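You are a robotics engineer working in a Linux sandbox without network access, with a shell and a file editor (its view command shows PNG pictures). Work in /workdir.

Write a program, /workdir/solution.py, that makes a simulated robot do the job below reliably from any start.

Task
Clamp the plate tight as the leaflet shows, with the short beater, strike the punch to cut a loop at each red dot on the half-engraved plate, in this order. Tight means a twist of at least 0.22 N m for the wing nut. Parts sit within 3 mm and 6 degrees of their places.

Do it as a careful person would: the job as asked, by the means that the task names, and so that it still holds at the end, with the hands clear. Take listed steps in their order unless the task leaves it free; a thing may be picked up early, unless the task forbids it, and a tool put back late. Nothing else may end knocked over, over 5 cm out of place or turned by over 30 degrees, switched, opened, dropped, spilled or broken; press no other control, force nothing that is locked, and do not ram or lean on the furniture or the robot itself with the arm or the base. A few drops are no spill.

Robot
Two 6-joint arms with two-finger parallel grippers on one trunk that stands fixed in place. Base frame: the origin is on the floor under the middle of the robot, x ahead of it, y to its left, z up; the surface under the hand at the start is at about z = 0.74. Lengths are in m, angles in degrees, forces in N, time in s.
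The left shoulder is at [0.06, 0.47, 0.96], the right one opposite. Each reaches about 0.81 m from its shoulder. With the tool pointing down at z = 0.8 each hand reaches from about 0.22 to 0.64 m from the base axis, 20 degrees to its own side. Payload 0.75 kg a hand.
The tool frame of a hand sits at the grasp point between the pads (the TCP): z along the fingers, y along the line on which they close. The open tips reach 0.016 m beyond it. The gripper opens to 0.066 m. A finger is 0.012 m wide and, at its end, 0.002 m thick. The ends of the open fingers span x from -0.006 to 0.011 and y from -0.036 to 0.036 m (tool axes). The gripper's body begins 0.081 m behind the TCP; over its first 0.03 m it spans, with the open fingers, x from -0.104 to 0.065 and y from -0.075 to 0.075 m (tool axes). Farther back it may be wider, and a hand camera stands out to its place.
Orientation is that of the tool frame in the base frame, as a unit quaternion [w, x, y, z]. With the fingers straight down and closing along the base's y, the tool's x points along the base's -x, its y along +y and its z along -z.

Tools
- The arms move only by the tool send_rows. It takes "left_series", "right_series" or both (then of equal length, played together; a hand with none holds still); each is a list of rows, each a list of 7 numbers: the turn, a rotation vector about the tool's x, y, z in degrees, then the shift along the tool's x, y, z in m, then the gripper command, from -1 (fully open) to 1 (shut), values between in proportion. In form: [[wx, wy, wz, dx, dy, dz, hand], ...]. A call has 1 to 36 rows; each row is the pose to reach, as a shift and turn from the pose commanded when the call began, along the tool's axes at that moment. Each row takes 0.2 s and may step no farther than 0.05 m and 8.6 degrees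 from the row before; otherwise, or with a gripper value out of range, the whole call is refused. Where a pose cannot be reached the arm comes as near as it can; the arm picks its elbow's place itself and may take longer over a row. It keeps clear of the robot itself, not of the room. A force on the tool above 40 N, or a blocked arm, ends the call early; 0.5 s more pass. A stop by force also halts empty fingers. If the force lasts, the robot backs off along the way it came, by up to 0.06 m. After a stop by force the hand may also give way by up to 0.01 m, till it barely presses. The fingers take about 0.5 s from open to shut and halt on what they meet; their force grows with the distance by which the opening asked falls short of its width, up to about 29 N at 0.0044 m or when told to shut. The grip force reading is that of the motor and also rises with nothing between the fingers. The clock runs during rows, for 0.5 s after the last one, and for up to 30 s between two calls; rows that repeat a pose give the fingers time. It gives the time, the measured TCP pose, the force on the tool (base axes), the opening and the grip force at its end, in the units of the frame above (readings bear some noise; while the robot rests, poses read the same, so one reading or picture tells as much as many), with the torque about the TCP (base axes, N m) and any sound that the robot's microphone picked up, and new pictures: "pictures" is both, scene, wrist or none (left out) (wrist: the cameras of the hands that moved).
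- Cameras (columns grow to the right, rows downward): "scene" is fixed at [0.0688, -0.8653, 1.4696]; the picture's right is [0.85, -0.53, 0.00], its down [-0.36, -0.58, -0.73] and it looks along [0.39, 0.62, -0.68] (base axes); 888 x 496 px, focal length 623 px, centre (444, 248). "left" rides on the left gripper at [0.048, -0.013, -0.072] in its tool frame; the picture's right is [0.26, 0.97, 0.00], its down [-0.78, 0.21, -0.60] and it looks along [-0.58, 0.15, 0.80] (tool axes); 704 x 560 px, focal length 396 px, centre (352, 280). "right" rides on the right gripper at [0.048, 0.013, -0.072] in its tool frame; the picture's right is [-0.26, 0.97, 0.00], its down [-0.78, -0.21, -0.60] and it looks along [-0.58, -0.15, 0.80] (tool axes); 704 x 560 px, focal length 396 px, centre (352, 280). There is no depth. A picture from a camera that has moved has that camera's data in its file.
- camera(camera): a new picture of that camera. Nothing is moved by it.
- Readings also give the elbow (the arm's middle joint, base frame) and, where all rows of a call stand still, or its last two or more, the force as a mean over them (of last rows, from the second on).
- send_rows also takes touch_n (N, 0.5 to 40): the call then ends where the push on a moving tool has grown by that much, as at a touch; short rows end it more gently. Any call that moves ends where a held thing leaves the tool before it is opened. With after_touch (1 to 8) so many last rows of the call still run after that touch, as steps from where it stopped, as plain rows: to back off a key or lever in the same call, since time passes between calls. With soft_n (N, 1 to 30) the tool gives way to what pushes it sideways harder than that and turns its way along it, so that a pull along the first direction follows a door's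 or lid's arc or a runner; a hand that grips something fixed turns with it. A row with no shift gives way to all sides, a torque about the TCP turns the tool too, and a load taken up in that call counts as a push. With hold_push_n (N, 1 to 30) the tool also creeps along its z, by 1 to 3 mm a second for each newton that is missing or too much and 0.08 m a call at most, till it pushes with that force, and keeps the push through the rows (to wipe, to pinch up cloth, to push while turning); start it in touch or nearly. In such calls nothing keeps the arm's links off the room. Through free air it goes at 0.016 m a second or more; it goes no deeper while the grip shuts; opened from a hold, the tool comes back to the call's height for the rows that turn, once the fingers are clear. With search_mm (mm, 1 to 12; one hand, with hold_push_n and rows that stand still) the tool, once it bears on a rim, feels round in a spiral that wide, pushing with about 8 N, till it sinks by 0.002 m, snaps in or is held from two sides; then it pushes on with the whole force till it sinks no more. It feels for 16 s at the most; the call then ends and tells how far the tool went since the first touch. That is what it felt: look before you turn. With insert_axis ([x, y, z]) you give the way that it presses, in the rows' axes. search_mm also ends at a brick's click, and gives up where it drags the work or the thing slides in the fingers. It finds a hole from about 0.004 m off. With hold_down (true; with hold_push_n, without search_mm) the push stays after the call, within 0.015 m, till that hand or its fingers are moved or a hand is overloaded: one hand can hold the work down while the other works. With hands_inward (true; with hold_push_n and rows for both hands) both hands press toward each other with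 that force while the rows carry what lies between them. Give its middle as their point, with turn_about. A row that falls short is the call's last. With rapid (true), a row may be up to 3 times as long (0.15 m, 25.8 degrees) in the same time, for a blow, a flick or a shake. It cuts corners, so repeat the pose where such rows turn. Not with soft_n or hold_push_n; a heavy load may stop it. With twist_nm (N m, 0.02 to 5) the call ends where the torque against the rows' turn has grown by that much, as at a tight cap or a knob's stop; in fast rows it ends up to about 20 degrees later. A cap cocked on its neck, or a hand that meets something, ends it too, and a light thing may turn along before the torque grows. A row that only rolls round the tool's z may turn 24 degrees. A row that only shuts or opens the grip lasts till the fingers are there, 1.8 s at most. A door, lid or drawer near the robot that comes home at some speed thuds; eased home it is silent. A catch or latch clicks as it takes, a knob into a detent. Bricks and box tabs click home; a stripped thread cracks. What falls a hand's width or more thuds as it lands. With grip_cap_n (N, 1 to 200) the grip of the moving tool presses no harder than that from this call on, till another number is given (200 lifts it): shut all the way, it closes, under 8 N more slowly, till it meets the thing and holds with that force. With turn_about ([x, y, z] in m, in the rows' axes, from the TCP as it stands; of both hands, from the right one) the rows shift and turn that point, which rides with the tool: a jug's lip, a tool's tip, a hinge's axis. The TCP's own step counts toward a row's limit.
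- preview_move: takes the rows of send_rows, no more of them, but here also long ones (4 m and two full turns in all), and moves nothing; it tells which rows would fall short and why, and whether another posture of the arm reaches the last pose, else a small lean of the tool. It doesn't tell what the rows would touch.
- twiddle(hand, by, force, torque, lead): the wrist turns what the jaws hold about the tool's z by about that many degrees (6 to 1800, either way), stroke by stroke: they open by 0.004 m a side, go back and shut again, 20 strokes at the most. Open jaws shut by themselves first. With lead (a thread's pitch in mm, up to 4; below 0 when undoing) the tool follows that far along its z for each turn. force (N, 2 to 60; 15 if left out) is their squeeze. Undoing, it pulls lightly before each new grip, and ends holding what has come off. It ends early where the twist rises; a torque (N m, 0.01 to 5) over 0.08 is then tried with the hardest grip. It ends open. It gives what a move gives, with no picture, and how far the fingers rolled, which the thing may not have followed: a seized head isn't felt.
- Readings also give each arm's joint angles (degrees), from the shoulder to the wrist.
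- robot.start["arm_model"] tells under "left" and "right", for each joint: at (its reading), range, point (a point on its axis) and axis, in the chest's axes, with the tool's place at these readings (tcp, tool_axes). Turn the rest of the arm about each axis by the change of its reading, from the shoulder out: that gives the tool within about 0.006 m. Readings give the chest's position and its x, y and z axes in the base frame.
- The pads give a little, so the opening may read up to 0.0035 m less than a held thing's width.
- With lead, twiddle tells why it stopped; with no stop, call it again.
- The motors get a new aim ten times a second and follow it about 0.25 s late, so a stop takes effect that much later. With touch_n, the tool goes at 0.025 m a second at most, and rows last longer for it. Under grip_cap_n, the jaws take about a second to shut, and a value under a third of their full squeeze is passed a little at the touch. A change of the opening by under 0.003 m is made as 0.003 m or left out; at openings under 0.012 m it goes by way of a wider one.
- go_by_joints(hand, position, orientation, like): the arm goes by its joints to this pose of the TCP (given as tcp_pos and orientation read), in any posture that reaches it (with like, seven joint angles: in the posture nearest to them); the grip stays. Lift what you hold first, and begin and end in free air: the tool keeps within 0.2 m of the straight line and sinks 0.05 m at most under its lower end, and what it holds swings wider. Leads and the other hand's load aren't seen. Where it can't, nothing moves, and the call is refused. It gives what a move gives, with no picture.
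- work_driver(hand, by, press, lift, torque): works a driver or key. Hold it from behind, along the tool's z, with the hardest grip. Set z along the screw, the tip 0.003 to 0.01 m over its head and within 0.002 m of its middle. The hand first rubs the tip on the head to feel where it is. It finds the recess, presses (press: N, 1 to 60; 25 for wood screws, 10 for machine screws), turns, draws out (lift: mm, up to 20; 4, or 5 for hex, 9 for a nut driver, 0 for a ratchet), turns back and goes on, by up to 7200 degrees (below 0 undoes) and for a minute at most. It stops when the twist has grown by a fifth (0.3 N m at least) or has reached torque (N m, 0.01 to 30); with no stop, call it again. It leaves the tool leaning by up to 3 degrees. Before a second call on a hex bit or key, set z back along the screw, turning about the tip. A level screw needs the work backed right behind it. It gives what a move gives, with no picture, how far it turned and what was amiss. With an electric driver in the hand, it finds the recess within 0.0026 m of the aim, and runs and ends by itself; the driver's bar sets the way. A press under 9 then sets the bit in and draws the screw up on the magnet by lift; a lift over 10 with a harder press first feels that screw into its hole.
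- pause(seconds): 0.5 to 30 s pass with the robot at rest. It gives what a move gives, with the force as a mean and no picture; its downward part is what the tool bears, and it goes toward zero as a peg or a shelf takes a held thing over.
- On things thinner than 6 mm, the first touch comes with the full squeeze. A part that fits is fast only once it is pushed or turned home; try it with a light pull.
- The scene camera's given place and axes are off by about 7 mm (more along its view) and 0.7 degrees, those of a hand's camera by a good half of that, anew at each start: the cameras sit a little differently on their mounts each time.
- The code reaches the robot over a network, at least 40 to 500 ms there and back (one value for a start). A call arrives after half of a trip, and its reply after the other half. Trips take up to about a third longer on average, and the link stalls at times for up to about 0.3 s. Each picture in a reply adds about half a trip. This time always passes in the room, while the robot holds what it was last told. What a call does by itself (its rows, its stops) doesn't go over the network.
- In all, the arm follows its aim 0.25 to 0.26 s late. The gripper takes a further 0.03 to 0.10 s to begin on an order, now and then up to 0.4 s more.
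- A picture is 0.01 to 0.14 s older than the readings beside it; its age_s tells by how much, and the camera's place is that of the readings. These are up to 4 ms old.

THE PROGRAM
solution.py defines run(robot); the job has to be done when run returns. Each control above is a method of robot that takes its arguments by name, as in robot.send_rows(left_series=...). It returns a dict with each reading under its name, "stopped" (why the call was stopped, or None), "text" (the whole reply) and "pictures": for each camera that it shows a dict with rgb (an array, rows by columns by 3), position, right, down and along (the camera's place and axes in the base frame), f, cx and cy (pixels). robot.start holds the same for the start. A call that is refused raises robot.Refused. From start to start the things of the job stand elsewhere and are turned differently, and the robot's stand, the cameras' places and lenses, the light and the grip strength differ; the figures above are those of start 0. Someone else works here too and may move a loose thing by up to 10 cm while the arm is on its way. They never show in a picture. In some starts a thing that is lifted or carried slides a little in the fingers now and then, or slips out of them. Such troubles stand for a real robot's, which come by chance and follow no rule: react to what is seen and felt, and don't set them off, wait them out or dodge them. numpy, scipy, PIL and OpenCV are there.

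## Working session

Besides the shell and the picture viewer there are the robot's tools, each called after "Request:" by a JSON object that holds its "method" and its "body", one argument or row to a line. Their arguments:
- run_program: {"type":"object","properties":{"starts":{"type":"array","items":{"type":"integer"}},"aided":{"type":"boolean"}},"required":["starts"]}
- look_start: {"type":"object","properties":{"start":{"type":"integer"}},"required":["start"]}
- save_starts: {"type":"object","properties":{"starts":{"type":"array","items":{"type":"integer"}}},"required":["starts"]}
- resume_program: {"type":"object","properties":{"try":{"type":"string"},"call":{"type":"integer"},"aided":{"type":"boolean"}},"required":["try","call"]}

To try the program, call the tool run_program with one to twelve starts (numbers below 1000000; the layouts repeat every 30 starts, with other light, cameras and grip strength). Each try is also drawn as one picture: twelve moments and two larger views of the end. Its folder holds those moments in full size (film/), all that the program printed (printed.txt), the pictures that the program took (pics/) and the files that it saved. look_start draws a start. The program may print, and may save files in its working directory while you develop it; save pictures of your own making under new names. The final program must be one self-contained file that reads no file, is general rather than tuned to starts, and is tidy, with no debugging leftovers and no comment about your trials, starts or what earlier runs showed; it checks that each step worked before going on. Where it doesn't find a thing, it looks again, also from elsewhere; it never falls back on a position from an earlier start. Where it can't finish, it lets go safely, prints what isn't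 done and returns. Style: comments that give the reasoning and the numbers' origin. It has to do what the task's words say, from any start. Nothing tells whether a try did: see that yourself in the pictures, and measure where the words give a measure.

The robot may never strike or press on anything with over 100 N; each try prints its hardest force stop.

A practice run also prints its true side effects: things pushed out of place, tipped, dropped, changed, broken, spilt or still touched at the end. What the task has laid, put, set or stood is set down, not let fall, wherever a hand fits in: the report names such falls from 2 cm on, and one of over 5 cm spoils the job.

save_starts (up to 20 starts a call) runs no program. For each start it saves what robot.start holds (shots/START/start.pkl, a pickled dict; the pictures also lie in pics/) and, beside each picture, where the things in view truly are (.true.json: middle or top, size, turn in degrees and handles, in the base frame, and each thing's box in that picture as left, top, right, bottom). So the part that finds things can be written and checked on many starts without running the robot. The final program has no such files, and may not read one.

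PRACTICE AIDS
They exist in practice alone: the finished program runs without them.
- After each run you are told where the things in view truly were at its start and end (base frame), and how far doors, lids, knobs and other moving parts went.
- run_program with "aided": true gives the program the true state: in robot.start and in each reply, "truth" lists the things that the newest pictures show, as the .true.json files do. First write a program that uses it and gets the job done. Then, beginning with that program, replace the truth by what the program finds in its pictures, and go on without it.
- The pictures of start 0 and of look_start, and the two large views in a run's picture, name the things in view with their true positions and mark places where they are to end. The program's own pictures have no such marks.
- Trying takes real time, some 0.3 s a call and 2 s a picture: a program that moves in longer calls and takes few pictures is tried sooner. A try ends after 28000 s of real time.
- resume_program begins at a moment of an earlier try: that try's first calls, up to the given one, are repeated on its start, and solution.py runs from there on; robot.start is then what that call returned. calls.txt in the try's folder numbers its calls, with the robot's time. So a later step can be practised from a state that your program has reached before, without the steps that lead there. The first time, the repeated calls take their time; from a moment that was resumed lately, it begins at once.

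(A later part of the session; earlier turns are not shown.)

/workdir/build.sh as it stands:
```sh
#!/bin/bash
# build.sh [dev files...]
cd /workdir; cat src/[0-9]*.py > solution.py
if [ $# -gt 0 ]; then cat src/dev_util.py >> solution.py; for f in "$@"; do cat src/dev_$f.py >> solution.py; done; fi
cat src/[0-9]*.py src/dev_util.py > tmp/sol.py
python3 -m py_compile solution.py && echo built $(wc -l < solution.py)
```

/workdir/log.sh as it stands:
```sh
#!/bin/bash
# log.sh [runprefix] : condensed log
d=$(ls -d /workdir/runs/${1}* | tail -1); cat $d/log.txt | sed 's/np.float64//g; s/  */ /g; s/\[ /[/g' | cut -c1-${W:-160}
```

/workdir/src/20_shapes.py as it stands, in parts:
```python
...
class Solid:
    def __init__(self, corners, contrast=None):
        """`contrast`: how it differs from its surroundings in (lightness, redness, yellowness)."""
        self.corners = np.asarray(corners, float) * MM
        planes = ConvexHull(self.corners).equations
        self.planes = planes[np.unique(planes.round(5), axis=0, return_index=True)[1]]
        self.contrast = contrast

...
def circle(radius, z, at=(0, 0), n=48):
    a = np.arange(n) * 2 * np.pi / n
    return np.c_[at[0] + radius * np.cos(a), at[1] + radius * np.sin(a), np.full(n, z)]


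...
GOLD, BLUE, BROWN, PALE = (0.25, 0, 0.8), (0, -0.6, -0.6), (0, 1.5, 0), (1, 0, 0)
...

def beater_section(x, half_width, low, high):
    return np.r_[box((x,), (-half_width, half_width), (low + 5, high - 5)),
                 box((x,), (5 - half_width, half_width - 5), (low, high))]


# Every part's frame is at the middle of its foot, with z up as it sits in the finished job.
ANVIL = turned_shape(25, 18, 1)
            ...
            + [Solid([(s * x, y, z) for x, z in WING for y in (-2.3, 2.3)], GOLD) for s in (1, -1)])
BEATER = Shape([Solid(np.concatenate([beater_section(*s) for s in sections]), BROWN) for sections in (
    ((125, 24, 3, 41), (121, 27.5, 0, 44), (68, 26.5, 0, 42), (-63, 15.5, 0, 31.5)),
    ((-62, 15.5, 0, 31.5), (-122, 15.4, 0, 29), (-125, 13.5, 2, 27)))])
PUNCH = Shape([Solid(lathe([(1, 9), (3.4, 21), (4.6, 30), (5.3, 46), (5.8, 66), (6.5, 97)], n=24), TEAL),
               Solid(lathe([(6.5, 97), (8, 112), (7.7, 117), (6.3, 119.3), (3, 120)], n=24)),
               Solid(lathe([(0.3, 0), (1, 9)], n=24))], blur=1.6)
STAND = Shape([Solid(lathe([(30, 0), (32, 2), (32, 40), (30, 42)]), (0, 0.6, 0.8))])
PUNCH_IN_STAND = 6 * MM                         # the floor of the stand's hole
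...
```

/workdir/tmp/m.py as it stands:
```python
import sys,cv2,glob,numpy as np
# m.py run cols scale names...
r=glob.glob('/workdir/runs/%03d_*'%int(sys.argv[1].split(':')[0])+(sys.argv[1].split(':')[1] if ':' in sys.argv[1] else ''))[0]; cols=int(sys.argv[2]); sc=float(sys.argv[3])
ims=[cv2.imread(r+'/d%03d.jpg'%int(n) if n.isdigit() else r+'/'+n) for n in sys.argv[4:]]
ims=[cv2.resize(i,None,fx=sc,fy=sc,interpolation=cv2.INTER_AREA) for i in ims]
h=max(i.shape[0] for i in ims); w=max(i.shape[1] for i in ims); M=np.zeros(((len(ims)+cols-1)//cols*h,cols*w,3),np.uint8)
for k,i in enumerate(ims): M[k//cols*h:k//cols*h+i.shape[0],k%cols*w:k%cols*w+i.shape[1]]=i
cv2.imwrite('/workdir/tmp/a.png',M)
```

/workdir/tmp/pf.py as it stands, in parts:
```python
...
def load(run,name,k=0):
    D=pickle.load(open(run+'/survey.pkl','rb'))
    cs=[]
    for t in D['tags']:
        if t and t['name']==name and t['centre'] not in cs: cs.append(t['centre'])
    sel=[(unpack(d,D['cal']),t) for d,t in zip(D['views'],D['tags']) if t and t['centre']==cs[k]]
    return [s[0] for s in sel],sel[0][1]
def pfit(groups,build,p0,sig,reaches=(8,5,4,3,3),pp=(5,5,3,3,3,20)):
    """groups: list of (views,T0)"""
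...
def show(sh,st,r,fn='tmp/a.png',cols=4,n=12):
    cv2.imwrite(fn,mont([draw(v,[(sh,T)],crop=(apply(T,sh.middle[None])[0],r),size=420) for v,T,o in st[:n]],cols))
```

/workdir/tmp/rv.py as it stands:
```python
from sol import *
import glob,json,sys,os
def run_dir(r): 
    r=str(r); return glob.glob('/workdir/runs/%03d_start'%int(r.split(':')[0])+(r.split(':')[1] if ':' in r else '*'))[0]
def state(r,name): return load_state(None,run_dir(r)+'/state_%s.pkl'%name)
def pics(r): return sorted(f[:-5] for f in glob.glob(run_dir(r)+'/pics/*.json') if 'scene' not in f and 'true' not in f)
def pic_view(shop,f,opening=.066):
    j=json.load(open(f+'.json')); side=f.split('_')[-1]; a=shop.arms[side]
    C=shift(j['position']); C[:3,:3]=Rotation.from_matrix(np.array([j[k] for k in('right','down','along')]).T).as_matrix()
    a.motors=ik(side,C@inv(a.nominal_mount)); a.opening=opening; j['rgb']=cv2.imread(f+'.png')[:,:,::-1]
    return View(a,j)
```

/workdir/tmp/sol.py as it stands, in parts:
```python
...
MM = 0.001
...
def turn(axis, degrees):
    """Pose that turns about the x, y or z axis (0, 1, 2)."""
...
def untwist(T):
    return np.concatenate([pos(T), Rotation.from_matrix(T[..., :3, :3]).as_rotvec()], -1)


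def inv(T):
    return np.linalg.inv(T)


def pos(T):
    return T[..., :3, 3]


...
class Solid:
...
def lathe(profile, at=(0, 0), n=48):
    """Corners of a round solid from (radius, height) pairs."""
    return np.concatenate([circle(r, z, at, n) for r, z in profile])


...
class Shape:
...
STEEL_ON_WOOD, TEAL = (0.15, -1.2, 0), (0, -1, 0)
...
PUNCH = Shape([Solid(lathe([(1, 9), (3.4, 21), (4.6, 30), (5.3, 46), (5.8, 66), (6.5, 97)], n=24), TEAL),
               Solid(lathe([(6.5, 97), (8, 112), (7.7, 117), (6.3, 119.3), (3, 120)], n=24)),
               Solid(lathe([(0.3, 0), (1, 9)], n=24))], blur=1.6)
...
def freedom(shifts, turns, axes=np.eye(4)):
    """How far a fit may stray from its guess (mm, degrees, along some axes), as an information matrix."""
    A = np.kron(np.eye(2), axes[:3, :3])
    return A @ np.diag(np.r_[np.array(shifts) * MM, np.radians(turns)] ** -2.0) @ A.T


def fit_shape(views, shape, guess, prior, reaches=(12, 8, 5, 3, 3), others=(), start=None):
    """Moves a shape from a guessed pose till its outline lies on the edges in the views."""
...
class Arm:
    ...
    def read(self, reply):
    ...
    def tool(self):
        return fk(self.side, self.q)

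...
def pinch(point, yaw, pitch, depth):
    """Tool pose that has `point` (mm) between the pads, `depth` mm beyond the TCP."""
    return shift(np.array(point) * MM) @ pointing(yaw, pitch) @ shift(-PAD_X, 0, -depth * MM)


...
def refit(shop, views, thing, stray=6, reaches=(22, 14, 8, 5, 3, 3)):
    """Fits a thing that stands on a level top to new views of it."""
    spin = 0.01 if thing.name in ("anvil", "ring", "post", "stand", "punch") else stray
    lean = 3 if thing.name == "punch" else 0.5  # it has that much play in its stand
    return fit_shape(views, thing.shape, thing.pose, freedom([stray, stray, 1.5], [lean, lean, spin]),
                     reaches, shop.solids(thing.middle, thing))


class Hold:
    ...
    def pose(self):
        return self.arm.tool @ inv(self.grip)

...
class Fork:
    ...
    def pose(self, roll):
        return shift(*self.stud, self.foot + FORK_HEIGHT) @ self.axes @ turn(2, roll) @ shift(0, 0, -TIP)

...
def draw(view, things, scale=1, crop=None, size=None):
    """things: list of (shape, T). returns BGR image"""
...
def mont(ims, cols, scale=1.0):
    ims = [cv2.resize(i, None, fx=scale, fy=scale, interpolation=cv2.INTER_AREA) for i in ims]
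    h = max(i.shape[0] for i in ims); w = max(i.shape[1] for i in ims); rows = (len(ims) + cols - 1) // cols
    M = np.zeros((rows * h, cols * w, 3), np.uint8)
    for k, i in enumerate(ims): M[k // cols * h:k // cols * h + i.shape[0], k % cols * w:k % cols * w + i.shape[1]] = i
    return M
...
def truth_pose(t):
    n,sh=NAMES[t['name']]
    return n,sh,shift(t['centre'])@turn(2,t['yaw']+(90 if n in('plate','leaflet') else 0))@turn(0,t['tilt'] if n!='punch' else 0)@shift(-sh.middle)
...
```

```bash
cd /workdir; W=260 ./log.sh 038 | tail -70; tail -20 runs/038_start1/calls.txt | cut -c1-200
```

```text
[786 1584s] fork right 28
[786 1584s] fork left 0
[786 1584s] fork right 0
[788 1588s] see nut m0.92/100 [-53.63 -93.46 53.23] 160.8 #86
[791 1596s] line_up 2 1.092
[798 1605s] stroke 2221 -113 -32 [0.82 1.33 -4.22] [0.04 0.05 0.3 0.49 0.48 0.64]
[803 1614s] see nut m0.88/83 [-53.36 -93.31 53.43] 132.5 #87
[806 1624s] see nut m0.81/81 [-54.2 93.11 53.08] 75.86 #88
[808 1631s] line_up 1 0.6114
[813 1637s] stroke 2209 -124 -55 [2.44 1.37 -1.9 ] [-0.02 -0.04 0.15 0.58]
[817 1645s] see nut m0.96/70 [-54.08 93.29 52.69] 59.75 #89
[820 1656s] see nut m0.77/75 [108.18 1.33 53.05] -51.21 #90
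[823 1664s] line_up 1 0.1887
[824 1667s] high [1.92 1.99 12.68]
[827 1675s] see nut m0.77/84 [107.98 1.43 52.83] -51.21 #91
[829 1682s] line_up 0 0.05328
[834 1688s] stroke 2208 -85 -17 [2.28 3.69 9.63] [-0. -0.01 0.31 0.59]
[838 1696s] see nut m0.91/85 [108.17 1.3 52.88] -63.35 #92
[842 1709s] inspect plate m0.89/304 m0.97/174 [0.16 0.09 0.23 0.23 0.23 0.29] #93
[842 1709s] plate [-0.93 -0.36 13.41] [-4.4 -4.2 25.7] y-92.0 t0 [1.02, 1.06, 1.1]
[842 1709s] STATE tight at call 842
[844 1717s] take punch m0.84/122 [-4.3 -0.7 1.4] #94
[847 1726s] line_up 1 0.0833
[848 1727s] at [0.39 0.13 -0.7 ] [1.27 -1.05 0.92]
[849 1729s] width 0.011
[852 1738s] punch m0.83/121 [1.14 -0.47 -3.21 -0.26 -0.41 0.86] #95
[856 1744s] line_up 3 0.57
[857 1747s] stood [-0.34 0.69 -1.94] 0.6804 [-3.1 7.2 3.9]
[859 1753s] tipview m0.85/92 m0.69/228 [2.23 -0.03 -1.08] [-48.3 21. 80.7] y-137.0 t1 [-47.78 24.12 80.38] #96
[861 1758s] tipview m0.79/96 m0.92/310 [3.24 1.41 -2.33] [-47.3 20. 80.7] y-137.0 t1 [-47.78 24.12 80.38] #97
[863 1765s] take beater m0.81/202 [-1.2 -0.4 -0.5] #98
[869 1778s] line_up 4 1.681
[870 1779s] at [0.5 -0.97 -0.83] [0.74 1.98 1.43]
[871 1781s] width 0.0502
[872 1783s] aside -0.1495 [41.19 42.72 38.74 7.36 90.44 -39.85]
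[874 1789s] watch m0.31/58 m0.65/85 [-0.41 0.54 0.33] [-1.22 -2.25 -0.6 -0.38 0.93 0.84] #99
[874 1789s] STATE onpunch at call 874
[876 1793s] blow 3 2 0.0498 0.011 [-0.34 0.69 -1.94]
[876 1793s] time_s: 1793.4
left_tcp_pos: [0.4017, 0.0118, 0.8595]
left_orientation: [0.6, 0.113, 0.787, -0.088]
left_ft_force: [0.0, 0.5, 4.1]
left_ft_torque: [-0.02, 0.0, 0.02]
left_gripper_width: 0.011
left_grasp_force: 33.2
left_joint angles: [68.7, 41.5, 0.0, 99.3, -110.9, 54.6, 142.4]
left_elbow: [0.1478, 0.243, 1.1451]
right_tcp_pos: [0.3912, -0.0518, 1.0397]
right_orientation: [0.053, -0.656, 0.752, 0.045]
right_ft_force: [-3.0, -4.5, -8.9]
right_ft_torque: [0.21, -0.04, 0.05]
right_gripper_width: 0.0498
right_grasp_force: 32.5
right_joint angles: [50.1, 33.7, 0.0, 44.6, 4.1, 95.0, -31.6]
right_elbow: [0.199, -0.304, 1.1769]
right joints allow a turn about the tool's z of: [200.0, -140.0]
chest position: [0.0001, -0.0001, 0.9602]
chest axes: [[1.0, 0.0, 0.0], [0.0, 1.0, 0.0], [0.0, 0.0, 1.0]]
[879 1799s] watch m0.24/62 m0.83/106 [-0.36 0.83 0.41] [-1.22 -2.25 -0.6 -0.38 0.93 0.84] #100
[879 1799s] red [0.44, 0.55, 0.76] [6. -111.3 207.7] y82.0 t8 [-48.3 22. 105.7] y-138.0 t1
860 1757.3 s send_rows
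861 1758.4 s send_rows
862 1764.3 s send_rows
863 1765.4 s send_rows
864 1770.6 s send_rows
865 1771.9 s send_rows
866 1773.3 s send_rows
867 1774.8 s send_rows
868 1776.2 s send_rows
869 1777.6 s send_rows
870 1779.0 s send_rows
871 1780.7 s send_rows
872 1782.6 s send_rows
873 1788.0 s send_rows
874 1789.0 s send_rows
875 1791.7 s send_rows
876 1793.4 s send_rows
877 1795.1 s send_rows
878 1797.7 s send_rows
879 1798.7 s send_rows
```

```bash
cd /workdir; python3 tmp/m.py 38 3 0.8 96 97 98 99 100 95
```

```text
(no output)
```

View /workdir/tmp/a.png

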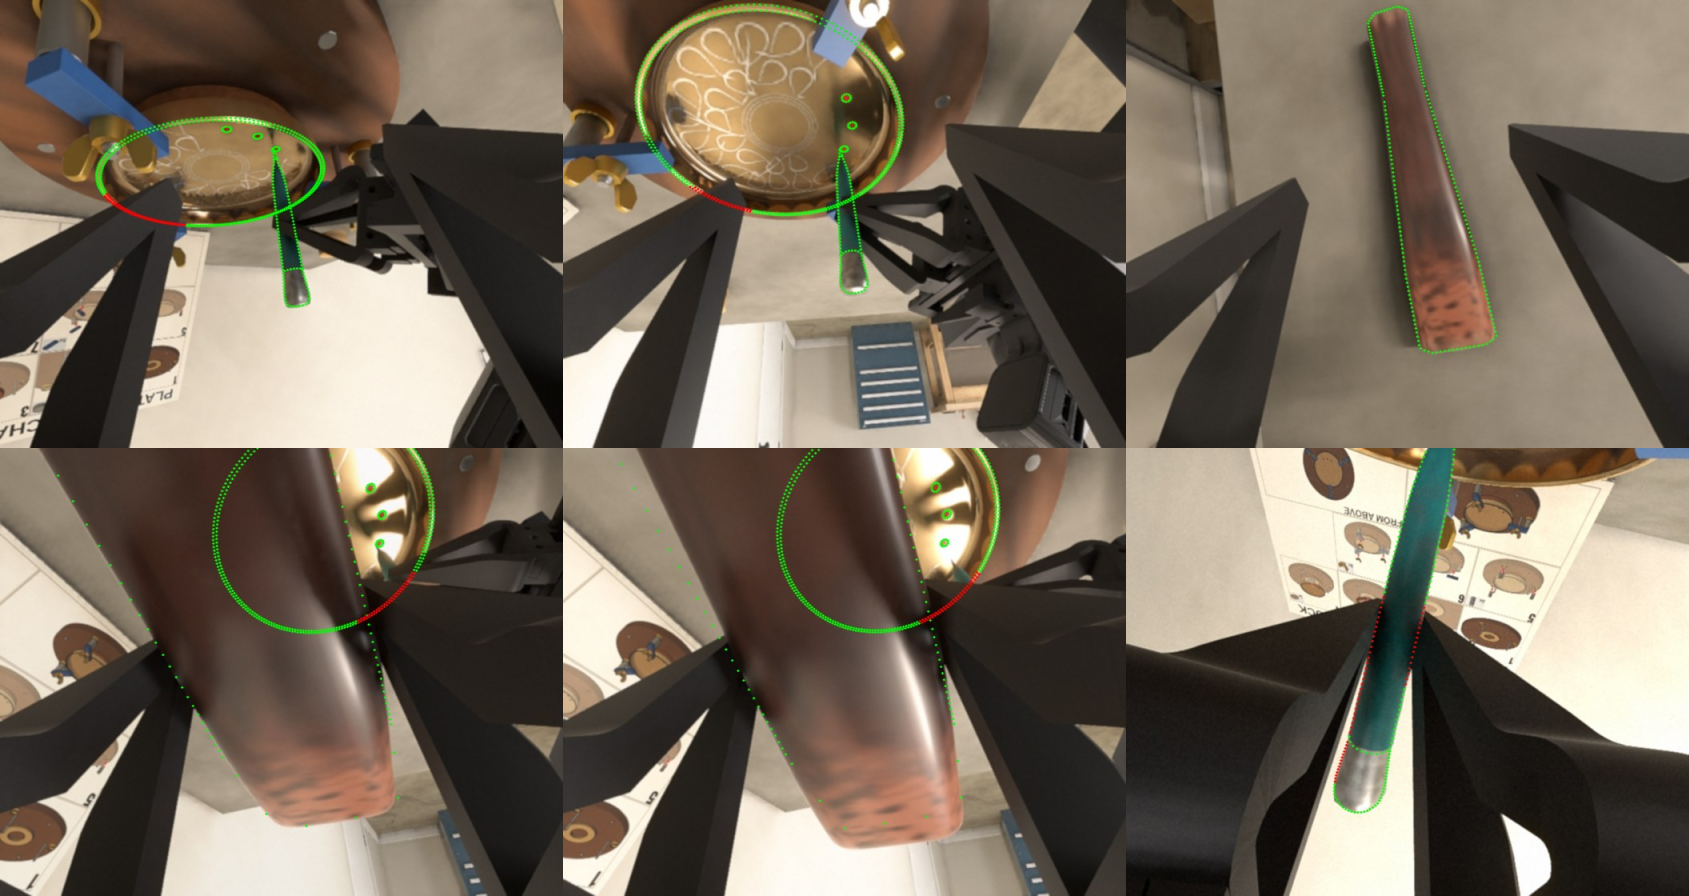

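```bash
cd /workdir/tmp; ls ../runs/038_start1/pics | grep png | tail -14; python3 - <<'E'
import cv2,glob,numpy as np
fs=sorted(glob.glob('../runs/038_start1/pics/*right.png'))
ims=[]
for f,(x,y) in zip([fs[-5],fs[-4],fs[-2],fs[-1]],[(345,190),(352,190),(475,115),(477,115)]):
    im=cv2.imread(f); ims.append(cv2.resize(im[y-50:y+50,x-50:x+50],None,fx=4.2,fy=4.2,interpolation=cv2.INTER_CUBIC))
cv2.imwrite('a.png',np.hstack(ims))
E
```

```text
871_left.png
882_left.png
885_right.png
893_right.png
904_right.png
907_left.png
908_left.png
910_left.png
918_left.png
925_right.png
928_right.png
930_right.png
941_right.png
946_right.png
```

View /workdir/tmp/a.png

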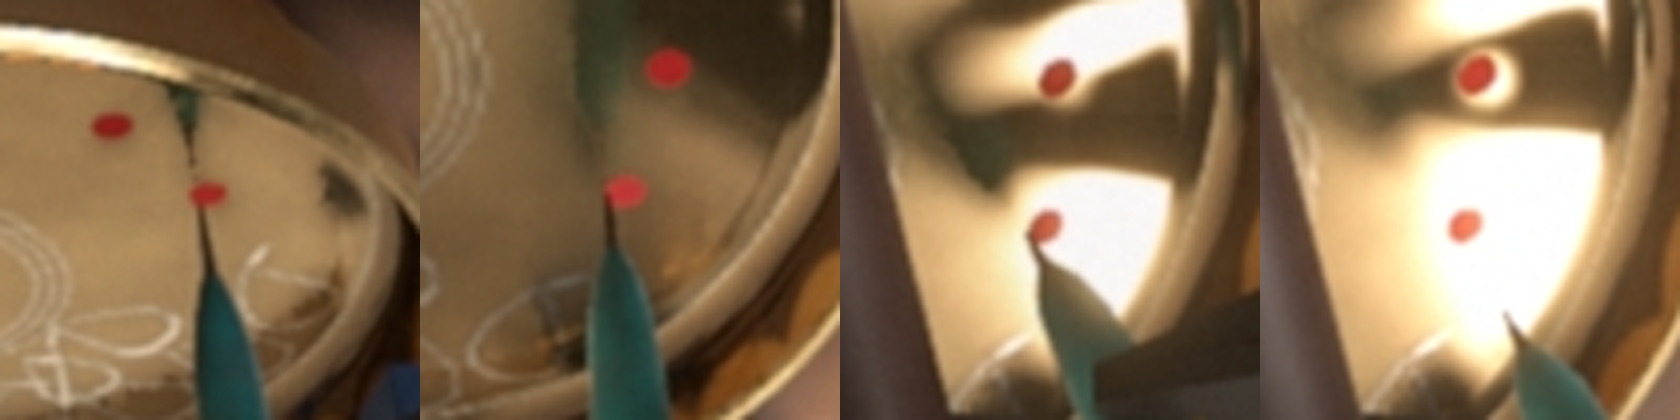

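```bash
cd /workdir/tmp; cat pf.py | head -70; ls ../runs/038_start1/pics | tail -30; cat ../runs/038_start1/pics/946_right.json | head -50
```

```text
import sys; sys.path.insert(0,'tmp')
from sol import *
import sol
from scipy.spatial import cKDTree
sol.cover=lambda s:s.corners
def load(run,name,k=0):
    D=pickle.load(open(run+'/survey.pkl','rb'))
    cs=[]
    for t in D['tags']:
        if t and t['name']==name and t['centre'] not in cs: cs.append(t['centre'])
    sel=[(unpack(d,D['cal']),t) for d,t in zip(D['views'],D['tags']) if t and t['centre']==cs[k]]
    return [s[0] for s in sel],sel[0][1]
def pfit(groups,build,p0,sig,reaches=(8,5,4,3,3),pp=(5,5,3,3,3,20)):
    """groups: list of (views,T0)"""
    p0=np.array(p0,float); sig=np.array(sig,float); n=len(p0); nv=sum(len(g[0]) for g in groups)
    x=np.zeros(n+6*len(groups)+2*nv); sc=np.r_[sig,np.tile(np.r_[np.array(pp[:3])*MM,np.radians(pp[3:])],len(groups)),np.full(2*nv,1.5)]
    def state(x):
        y=x*sc; sh=build(p0+y[:n]); out=[]; j=n+6*len(groups)
        for g,(views,T0) in enumerate(groups):
            T=about(pos(T0),twist(y[n+6*g:n+6*g+6]))@T0
            for v in views: out.append((v,T,y[j:j+2])); j+=2
        return sh,out
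    for reach in reaches:
        sh,st=state(x); tg=[]
        for v,T,o in st:
            P,N,C=outline(v,sh,T,2.5); uv=v.project(apply(T,P))+o
            ok=v.inside(uv,4)&~v.hidden(apply(T,P))
            off,s=v.find_edges(uv[ok],N[ok],C[ok],reach); e=s>.12
            tg.append(((uv[ok]+off[:,None]*N[ok])[e],N[ok][e]))
        def res(x,only=None):
            sh,st=state(x); r=[]
            for (v,T,o),(t,tn) in zip(st,tg):
                P,N,C=outline(v,sh,T,1.5); uv=v.project(apply(T,P))+o
                k=cKDTree(np.c_[uv,N*6]).query(np.c_[t,tn*6])[1]
                r.append(((uv[k]-t)*N[k]).sum(1))
            return np.concatenate(r)
        for it in range(2):
            r=res(x); J=np.zeros((len(r),len(x)))
            for i in range(n+6*len(groups)):
                d=np.zeros(len(x)); d[i]=.05; J[:,i]=np.clip(res(x+d)-r,-3,3)/.05
            a=0
            for i,(t,tn) in enumerate(tg): J[a:a+len(t),n+6*len(groups)+2*i:][:,:2]=tn*1.5; a+=len(t)
            s=max(.5,reach/5); w=1/(1+(r/s)**2)/(2*s)**2
            x=x-np.linalg.solve(J.T*w@J+np.eye(len(x)),J.T*w@r+x)
        print(reach,np.median(abs(r)).round(2),(p0+x[:n]*sig).round(2))
    sh,st=state(x)
    for v,T,o in st: v.centre=v.centre+o
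    print('pose',[(pos(T)*1e3).round(1) for v,T,o in st[::max(1,len(groups[0][0]))]])
    return sh,st
def show(sh,st,r,fn='tmp/a.png',cols=4,n=12):
    cv2.imwrite(fn,mont([draw(v,[(sh,T)],crop=(apply(T,sh.middle[None])[0],r),size=420) for v,T,o in st[:n]],cols))
868_right.json
868_right.png
871_left.json
871_left.png
882_left.json
882_left.png
885_right.json
885_right.png
893_right.json
893_right.png
904_right.json
904_right.png
907_left.json
907_left.png
908_left.json
908_left.png
910_left.json
910_left.png
918_left.json
918_left.png
925_right.json
925_right.png
928_right.json
928_right.png
930_right.json
930_right.png
941_right.json
941_right.png
946_right.json
946_right.png
{"position": [0.4527, -0.1417, 1.0496], "right": [-0.9333, 0.3563, 0.044], "down": [0.2823, 0.6525, 0.7033], "along": [0.2218, 0.6688, -0.7095], "f": 395.8, "cx": 352.0, "cy": 280.0, "age_s": 0.031}
```

```bash
cd /workdir/tmp; cat > z3.py <<'E'
from rv import *
from pf import pfit,show
shop=state(38,'onpunch'); D=run_dir(38)+'/pics/'; D7=run_dir(37)+'/pics/'
g=lambda n:[t for t in shop.things if t.name==n][0]
def build(p):
    r21,r30,r46,r66,r97,zb,rh,r117,r119,z9,r9=p
    return Shape([Solid(lathe([(r9, z9), (r21, 21), (r30, 30), (r46, 46), (r66, 66), (r97, zb)], n=24), TEAL),
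               Solid(lathe([(r97, zb), (rh, 112), (r117, 117), (r119, 119.3), (3, 120)], n=24)),
               Solid(lathe([(0.3, 0), (r9, z9)], n=24))])
P=g('punch').pose
vs=[pic_view(shop,D+n) for n in('925_right','928_right')]
T1=fit_shape(vs,PUNCH,P,freedom([4,4,1],[1.5,1.5,.01])).pose
print('two-view', (pos(T1)-pos(P))*1e3, T1[:3,2],P[:3,2])
s7=state(37,'tight'); g7=[t for t in s7.things if t.name=='punch'][0]
vs2=[pic_view(s7,D7+n) for n in('912_left','914_left')]+[pic_view(s7,D+'910_left')]
T2=refit(s7,vs2,g7).pose
L=shop.arms['left']; v=pic_view(shop,D+'918_left',.011)
T3=v.tool@inv(L.hold.grip)@inv(P)@T1
print('true grip vs nominal',untwist(pinch((0,0,66),0,74,6)@inv(v.tool)@T3)*([1e3]*3+[57.3]*3))
sh,st=pfit([(vs,T1),([v],T3)],build,[3.4,4.6,5.3,5.8,6.5,97,8,7.7,6.3,9,1],[.4,.4,.4,.4,.4,2,.4,.5,.6,2,.3],pp=(.3,.3,.3,.4,.4,.1))
show(sh,st,.07,'a.png',3)
E
python3 z3.py
```

```text
Traceback (most recent call last):
  File "/workdir/tmp/z3.py", line 3, in <module>
    shop=state(38,'onpunch'); D=run_dir(38)+'/pics/'; D7=run_dir(37)+'/pics/'
  File "/workdir/tmp/rv.py", line 5, in state
    def state(r,name): return load_state(None,run_dir(r)+'/state_%s.pkl'%name)
                              ~~~~~~~~~~^^^^^^^^^^^^^^^^^^^^^^^^^^^^^^^^^^^^^^
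  File "/workdir/tmp/sol.py", line 2289, in load_state
    if getattr(a,'held',None): t=shop.things[a.held[0]]; a.hold=Hold(shop,a,t,KINDS[t.name],a.held[1])
                                                                ~~~~^^^^^^^^^^^^^^^^^^^^^^^^^^^^^^^^^^
  File "/workdir/tmp/sol.py", line 1624, in __init__
    self.skin = np.concatenate([cover(solid, 8 * MM) for solid in thing.shape.solids])
                                ~~~~~^^^^^^^^^^^^^^^
TypeError: <lambda>() takes 1 positional argument but 2 were given
```

View /workdir/tmp/a.png

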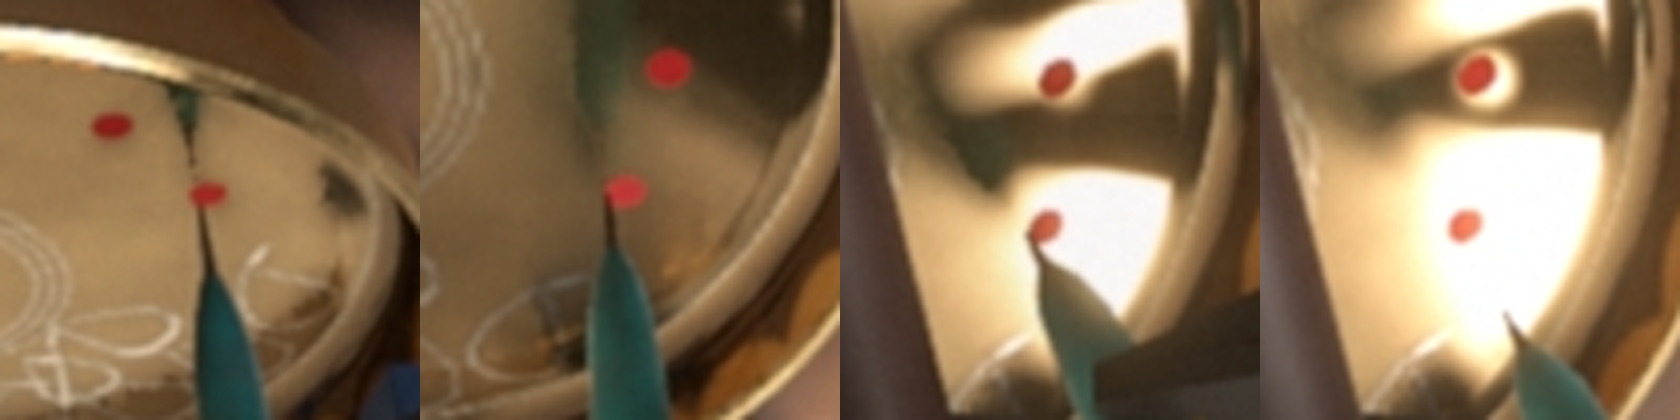

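```bash
cd /workdir/tmp; sed -i '/^sol.cover/d' pf.py; python3 z3.py
```

```text
two-view [ 3.82 -1.34  0.02] [-0.01 -0.01  1.  ] [-0.01 -0.01  1.  ]
true grip vs nominal [ 5.18 -0.71  2.82 -0.3  -0.53  0.86]
8 0.61 [ 3.55  4.69  5.39  5.8   6.67 96.93  8.03  8.24  6.07  9.62  0.94]
5 0.49 [ 3.61  4.71  5.41  5.8   6.69 97.14  8.    8.46  6.    9.93  0.92]
4 0.44 [ 3.64  4.7   5.42  5.8   6.69 97.19  8.01  8.45  6.08 10.11  0.91]
3 0.42 [ 3.68  4.69  5.44  5.8   6.7  97.23  8.    8.46  6.14 10.23  0.96]
3 0.41 [ 3.69  4.69  5.45  5.8   6.7  97.24  8.    8.46  6.21 10.07  0.96]
pose [array([414.9,  16.3, 790.5]), array([414.8,  15.4, 816.7])]
```

```bash
cd /workdir/tmp; python3 - <<'E'
s=open('/workdir/src/20_shapes.py').read()
a=s.index('PUNCH = Shape('); b=s.index('STAND = Shape(')
s=s[:a]+'''PUNCH = Shape([Solid(lathe([(1, 10), (3.7, 21), (4.7, 30), (5.45, 46), (6.7, 97)], n=24), TEAL),
               Solid(lathe([(6.7, 97), (8.1, 113), (8.2, 117), (6.2, 119.3), (3, 120)], n=24)),
               Solid(lathe([(0.3, 0), (1, 10)], n=24))], blur=1.6)
'''+s[b:]
open('/workdir/src/20_shapes.py','w').write(s)
E
../build.sh h; cat > z4.py <<'E'
from rv import *
from pf import pfit,show,load
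shop=state(38,'onpunch'); D=run_dir(38)+'/pics/'; D7=run_dir(37)+'/pics/'
s0=state(38,'tight'); B=[t for t in s0.things if t.name=='beater'][0]
def sec(x,w,lo,hi,r):
    a=np.radians([0,30,60,90]); out=[]
    for sy in(1,-1):
        for sz,z in((1,hi),(-1,lo)):
            out+=[(x,sy*(w-r+r*np.cos(t)),z-sz*r+sz*r*np.sin(t)) for t in a]
    return np.array(out)
def build(p):
    w1,w2,w3,w4,w5,h1,h2,h3,h4,h5,r1,r2,e,x2,x4=p
    S=[sec(125,w1-e,e,h1-e,r1*.6),sec(125-.3*e,w1-.3*e,.3*e,h1-.3*e,r1*.9),sec(125-e,w1,0,h1,r1),sec(x2,w2,0,h2,r1),sec(0,w3,0,h3,(r1+r2)/2),sec(x4,w4,0,h4,r2),sec(-122,w5,0,h5,r2),sec(-125,w5-2,2,h5-2,r2-2)]
    return Shape([Solid(np.concatenate(S[a:b]),BROWN) for a,b in((0,5),(4,6),(5,8))])
p0=[27.5,26.5,20.8,15.5,15.4,44,42,36.5,31.5,29,9,8,4,68,-63]
v1=pic_view(s0,D+'930_right'); T1=refit(s0,[v1],B).pose
R=shop.arms['right']; v2=pic_view(shop,D+'941_right',.0502); T2=v2.tool@inv(R.hold.grip)
vs,t=load('/workdir/runs/012_start0','short beater'); T3=truth_pose(t)[2]
T3=fit_shape(vs,BEATER,T3,freedom([8,8,1.5],[.5,.5,8])).pose
print(len(vs))
sh,st=pfit([([v2],T2),([v1],T1),(vs,T3)],build,p0,[1,1,1,1,1,1,1.5,1.5,1.5,1.5,3,3,2,10,10],(12,8,5,4,3),pp=(1.5,1.5,1,.7,.7,1))
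print(untwist(inv(T2)@st[0][1])*([1e3]*3+[57.3]*3))
cv2.imwrite('a.png',mont([draw(v,[(sh,T)]) for v,T,o in st[:6]],3,.85))
E
time python3 z4.py
```

```text
built 2344
7
12 0.56 [ 27.2   26.56  21.08  16.02  15.66  44.14  42.91  36.39  31.54  28.24   9.73   7.49   4.92  68.07 -63.05]
8 0.53 [ 27.26  26.52  21.17  16.01  15.72  44.18  43.16  36.44  31.6   28.31   9.93   7.45   5.26  67.83 -63.1 ]
5 0.48 [ 27.27  26.48  21.24  15.95  15.74  44.29  43.37  36.46  31.7   28.37  10.02   7.46   5.37  67.91 -63.37]
4 0.47 [ 27.28  26.48  21.24  15.92  15.76  44.34  43.55  36.49  31.82  28.41  10.12   7.47   5.56  67.83 -63.64]
3 0.46 [ 27.3   26.48  21.28  15.86  15.8   44.38  43.62  36.45  31.87  28.47  10.17   7.44   5.82  67.82 -63.92]
pose [array([ 468.9, -116.6,  964.9]), array([ 447.5, -465.2,  741.1]), array([ 458. , -567.2,  741.6]), array([ 458. , -567.2,  741.6]), array([ 458. , -567.2,  741.6]), array([ 458. , -567.2,  741.6]), array([ 458. , -567.2,  741.6]), array([ 458. , -567.2,  741.6]), array([ 458. , -567.2,  741.6])]
[-2.16  1.21  1.49  0.06 -0.5   0.41]
real	0m4.494s
user	0m5.435s
sys	0m0.200s
```

View /workdir/tmp/a.png

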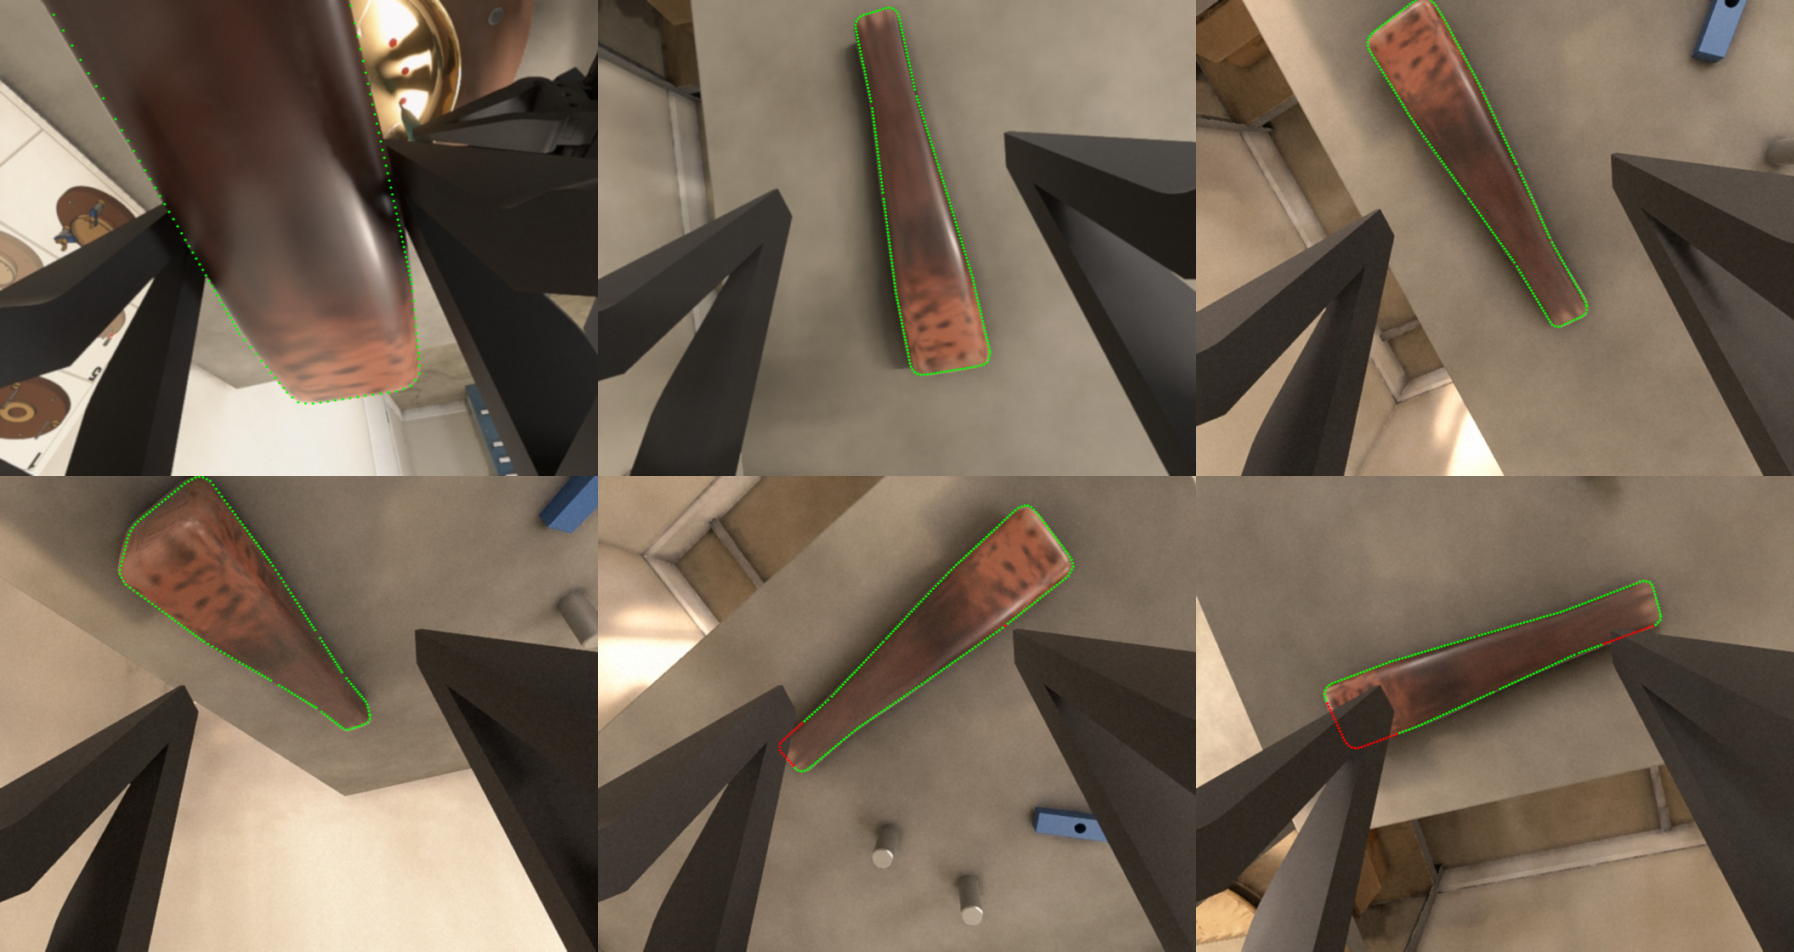

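```bash
cd /workdir; python3 - <<'E'
s=open('src/20_shapes.py').read()
a=s.index('def beater_section('); b=s.index("# Every part's frame")
s=s[:a]+'''def beater_section(x, half_width, height, radius, inset=0):
    """Corners of a cut across the beater: a box with round edges."""
    return np.concatenate([circle(radius - inset, x, (y, z), 12)[:, [2, 0, 1]]
                           for y in (radius - half_width, half_width - radius) for z in (radius, height - radius)])


'''+s[b:]
a=s.index('BEATER = Shape('); b=s.index("PUNCH = Shape(")
s=s[:a]+'''BEATER = Shape([Solid(np.concatenate([beater_section(*s) for s in sections]), BROWN) for sections in (
    ((125, 27.3, 44.3, 10, 5.5), (123.3, 27.3, 44.3, 10, 1.7), (119, 27.3, 44.3, 10), (68, 26.5, 43.3, 10),
     (-64, 15.9, 31, 7.5)),
    ((-63, 15.9, 31, 7.5), (-122, 15.8, 28.5, 7.5), (-125, 15.8, 28.5, 7.5, 2)))], blur=2)
'''+s[b:]
s=s.replace('''        self.corners = np.asarray(corners, float) * MM
        planes = ConvexHull(self.corners).equations
        self.planes = planes[np.unique(planes.round(5), axis=0, return_index=True)[1]]
''','''        hull = ConvexHull(np.asarray(corners, float) * MM)
        self.corners = hull.points[np.sort(hull.vertices)]
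        self.planes = hull.equations[np.unique(hull.equations.round(5), axis=0, return_index=True)[1]]
''')
open('src/20_shapes.py','w').write(s)
E
./build.sh h; cd tmp; cat > z5.py <<'E'
from rv import *
shop=state(38,'onpunch'); D=run_dir(38)+'/pics/'; D7=run_dir(37)+'/pics/'
R=shop.arms['right']; h=R.hold; g0=h.grip.copy(); print([len(s.planes) for s in BEATER.solids])
ims=[]
for f in (D+'941_right',D+'946_right',D7+'947_right'):
    v=pic_view(shop,f,.0502)
    for a in (-12,-6,0,6,12,18):
        guess=v.tool@turn(1,a)@inv(g0)
        A=np.eye(6); A[:3,3:]=np.cross(np.eye(3),pos(v.tool)-pos(guess)).T*-1
        fit=fit_shape([v],BEATER,guess,A.T@freedom((2,1,2),(1,6,1),v.tool)@A,(24,16,10,6,4,3,3))
        print(a,'%.2f'%fit.match,fit.count,untwist(inv(v.tool)@fit.pose@g0)*([1e3]*3+[57.3]*3))
    ims.append(draw(v,[(BEATER,fit.pose)]))
cv2.imwrite('a.png',mont(ims,3,.8))
E
python3 z5.py
```

```text
built 2346
[65, 34]
-12 0.09 76 [  1.37   1.32  -1.7    0.35 -13.27  -0.46]
-6 0.22 69 [ 1.78  1.64 -2.73  0.85 -7.63 -0.01]
0 0.38 53 [ 2.04  1.62 -2.19  0.51 -0.71 -0.55]
6 0.33 64 [ 0.97  1.82 -3.08  0.2   3.62 -0.8 ]
12 0.25 65 [ 0.96  2.06 -3.48  0.22  9.64 -0.93]
18 0.18 60 [ 0.49  2.22 -3.48  0.04 15.73 -1.22]
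-12 0.18 78 [-0.39  1.07  2.76  0.16 -9.84 -0.5 ]
-6 0.40 70 [ 0.93  1.71 -1.31  0.8  -7.18 -0.1 ]
0 0.28 58 [ 0.86  1.81 -2.12  0.32 -1.62 -0.71]
6 0.28 65 [ 0.85  1.82 -2.48 -0.12  4.16 -1.18]
12 0.23 66 [ 0.91  2.07 -3.14  0.11  9.91 -1.12]
18 0.20 61 [ 0.36  2.1  -3.98 -0.22 15.41 -1.47]
-12 0.10 77 [  1.04   1.11  -1.24   0.29 -12.98  -0.39]
-6 0.15 71 [ 0.15  1.61  0.13  0.35 -5.85 -0.63]
0 0.38 56 [ 0.96  1.85 -0.06  0.81  0.39 -0.29]
6 0.30 63 [ 0.34  2.04 -0.93  0.42  5.14 -0.71]
12 0.22 64 [ 0.58  2.3  -1.19  0.45 11.12 -0.78]
18 0.26 58 [ 0.37  2.44 -1.4   0.22 17.04 -1.11]
```

```bash
cd /workdir/tmp; sed -i 's/^ims=\[\]/ims=[]; BEATER=Shape([Solid(s.corners\/MM) for s in BEATER.solids],blur=2.5)/; s/(-12,-6,0,6,12,18)/(-16,-12,-8,-4,0,4,8)/; s/(2,1,2),(1,6,1)/(2,2,2),(1,6,1)/' z5.py; python3 z5.py
```

```text
[65, 34]
-16 0.40 68 [  4.65   1.94  -5.4    0.29 -20.3   -0.26]
-12 0.35 72 [  3.62   2.08  -4.77   0.24 -15.71  -0.56]
-8 0.42 67 [  2.86   2.18  -4.42   0.14 -11.14  -0.98]
-4 0.47 60 [ 2.43  2.14 -4.9   0.01 -6.69 -1.31]
0 0.79 52 [ 0.69  1.91 -2.59  0.08  0.18 -0.83]
4 0.79 52 [ 0.97  2.03 -2.71  0.2   1.34 -0.26]
8 0.55 71 [ 1.27  2.16 -3.65  0.34  4.52  0.11]
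-16 0.35 69 [  2.87   2.28  -3.47   0.28 -18.42  -0.62]
-12 0.73 77 [ -0.76   1.28  -0.47  -0.14 -10.03  -1.44]
-8 0.78 69 [ 0.6   1.98 -1.24  0.39 -7.18 -0.31]
-4 0.77 69 [-0.27  2.09 -1.59  0.42 -6.25  0.13]
0 0.50 58 [ 1.13  1.99 -2.34  0.34 -2.42 -0.07]
4 0.35 55 [ 1.61  1.82 -2.96  0.14  1.84 -0.6 ]
8 0.43 75 [ 1.72  1.54 -5.71 -0.05  4.76 -0.92]
-16 0.34 67 [  3.11   2.39  -3.61   0.39 -18.81  -0.14]
-12 0.43 69 [  1.73   2.63  -2.09   0.35 -13.75  -0.46]
-8 0.42 73 [ 0.14  1.1  -0.2   0.13 -7.32 -0.39]
-4 0.76 68 [-1.16  1.46  0.76 -0.07 -1.49 -1.06]
0 0.81 57 [ 0.58  2.01  0.03  0.4   0.46 -0.23]
4 0.55 49 [ 0.23  2.21 -0.88  0.24  2.36 -0.22]
8 0.47 70 [ 0.6   2.04 -1.94  0.15  6.08 -0.44]
```

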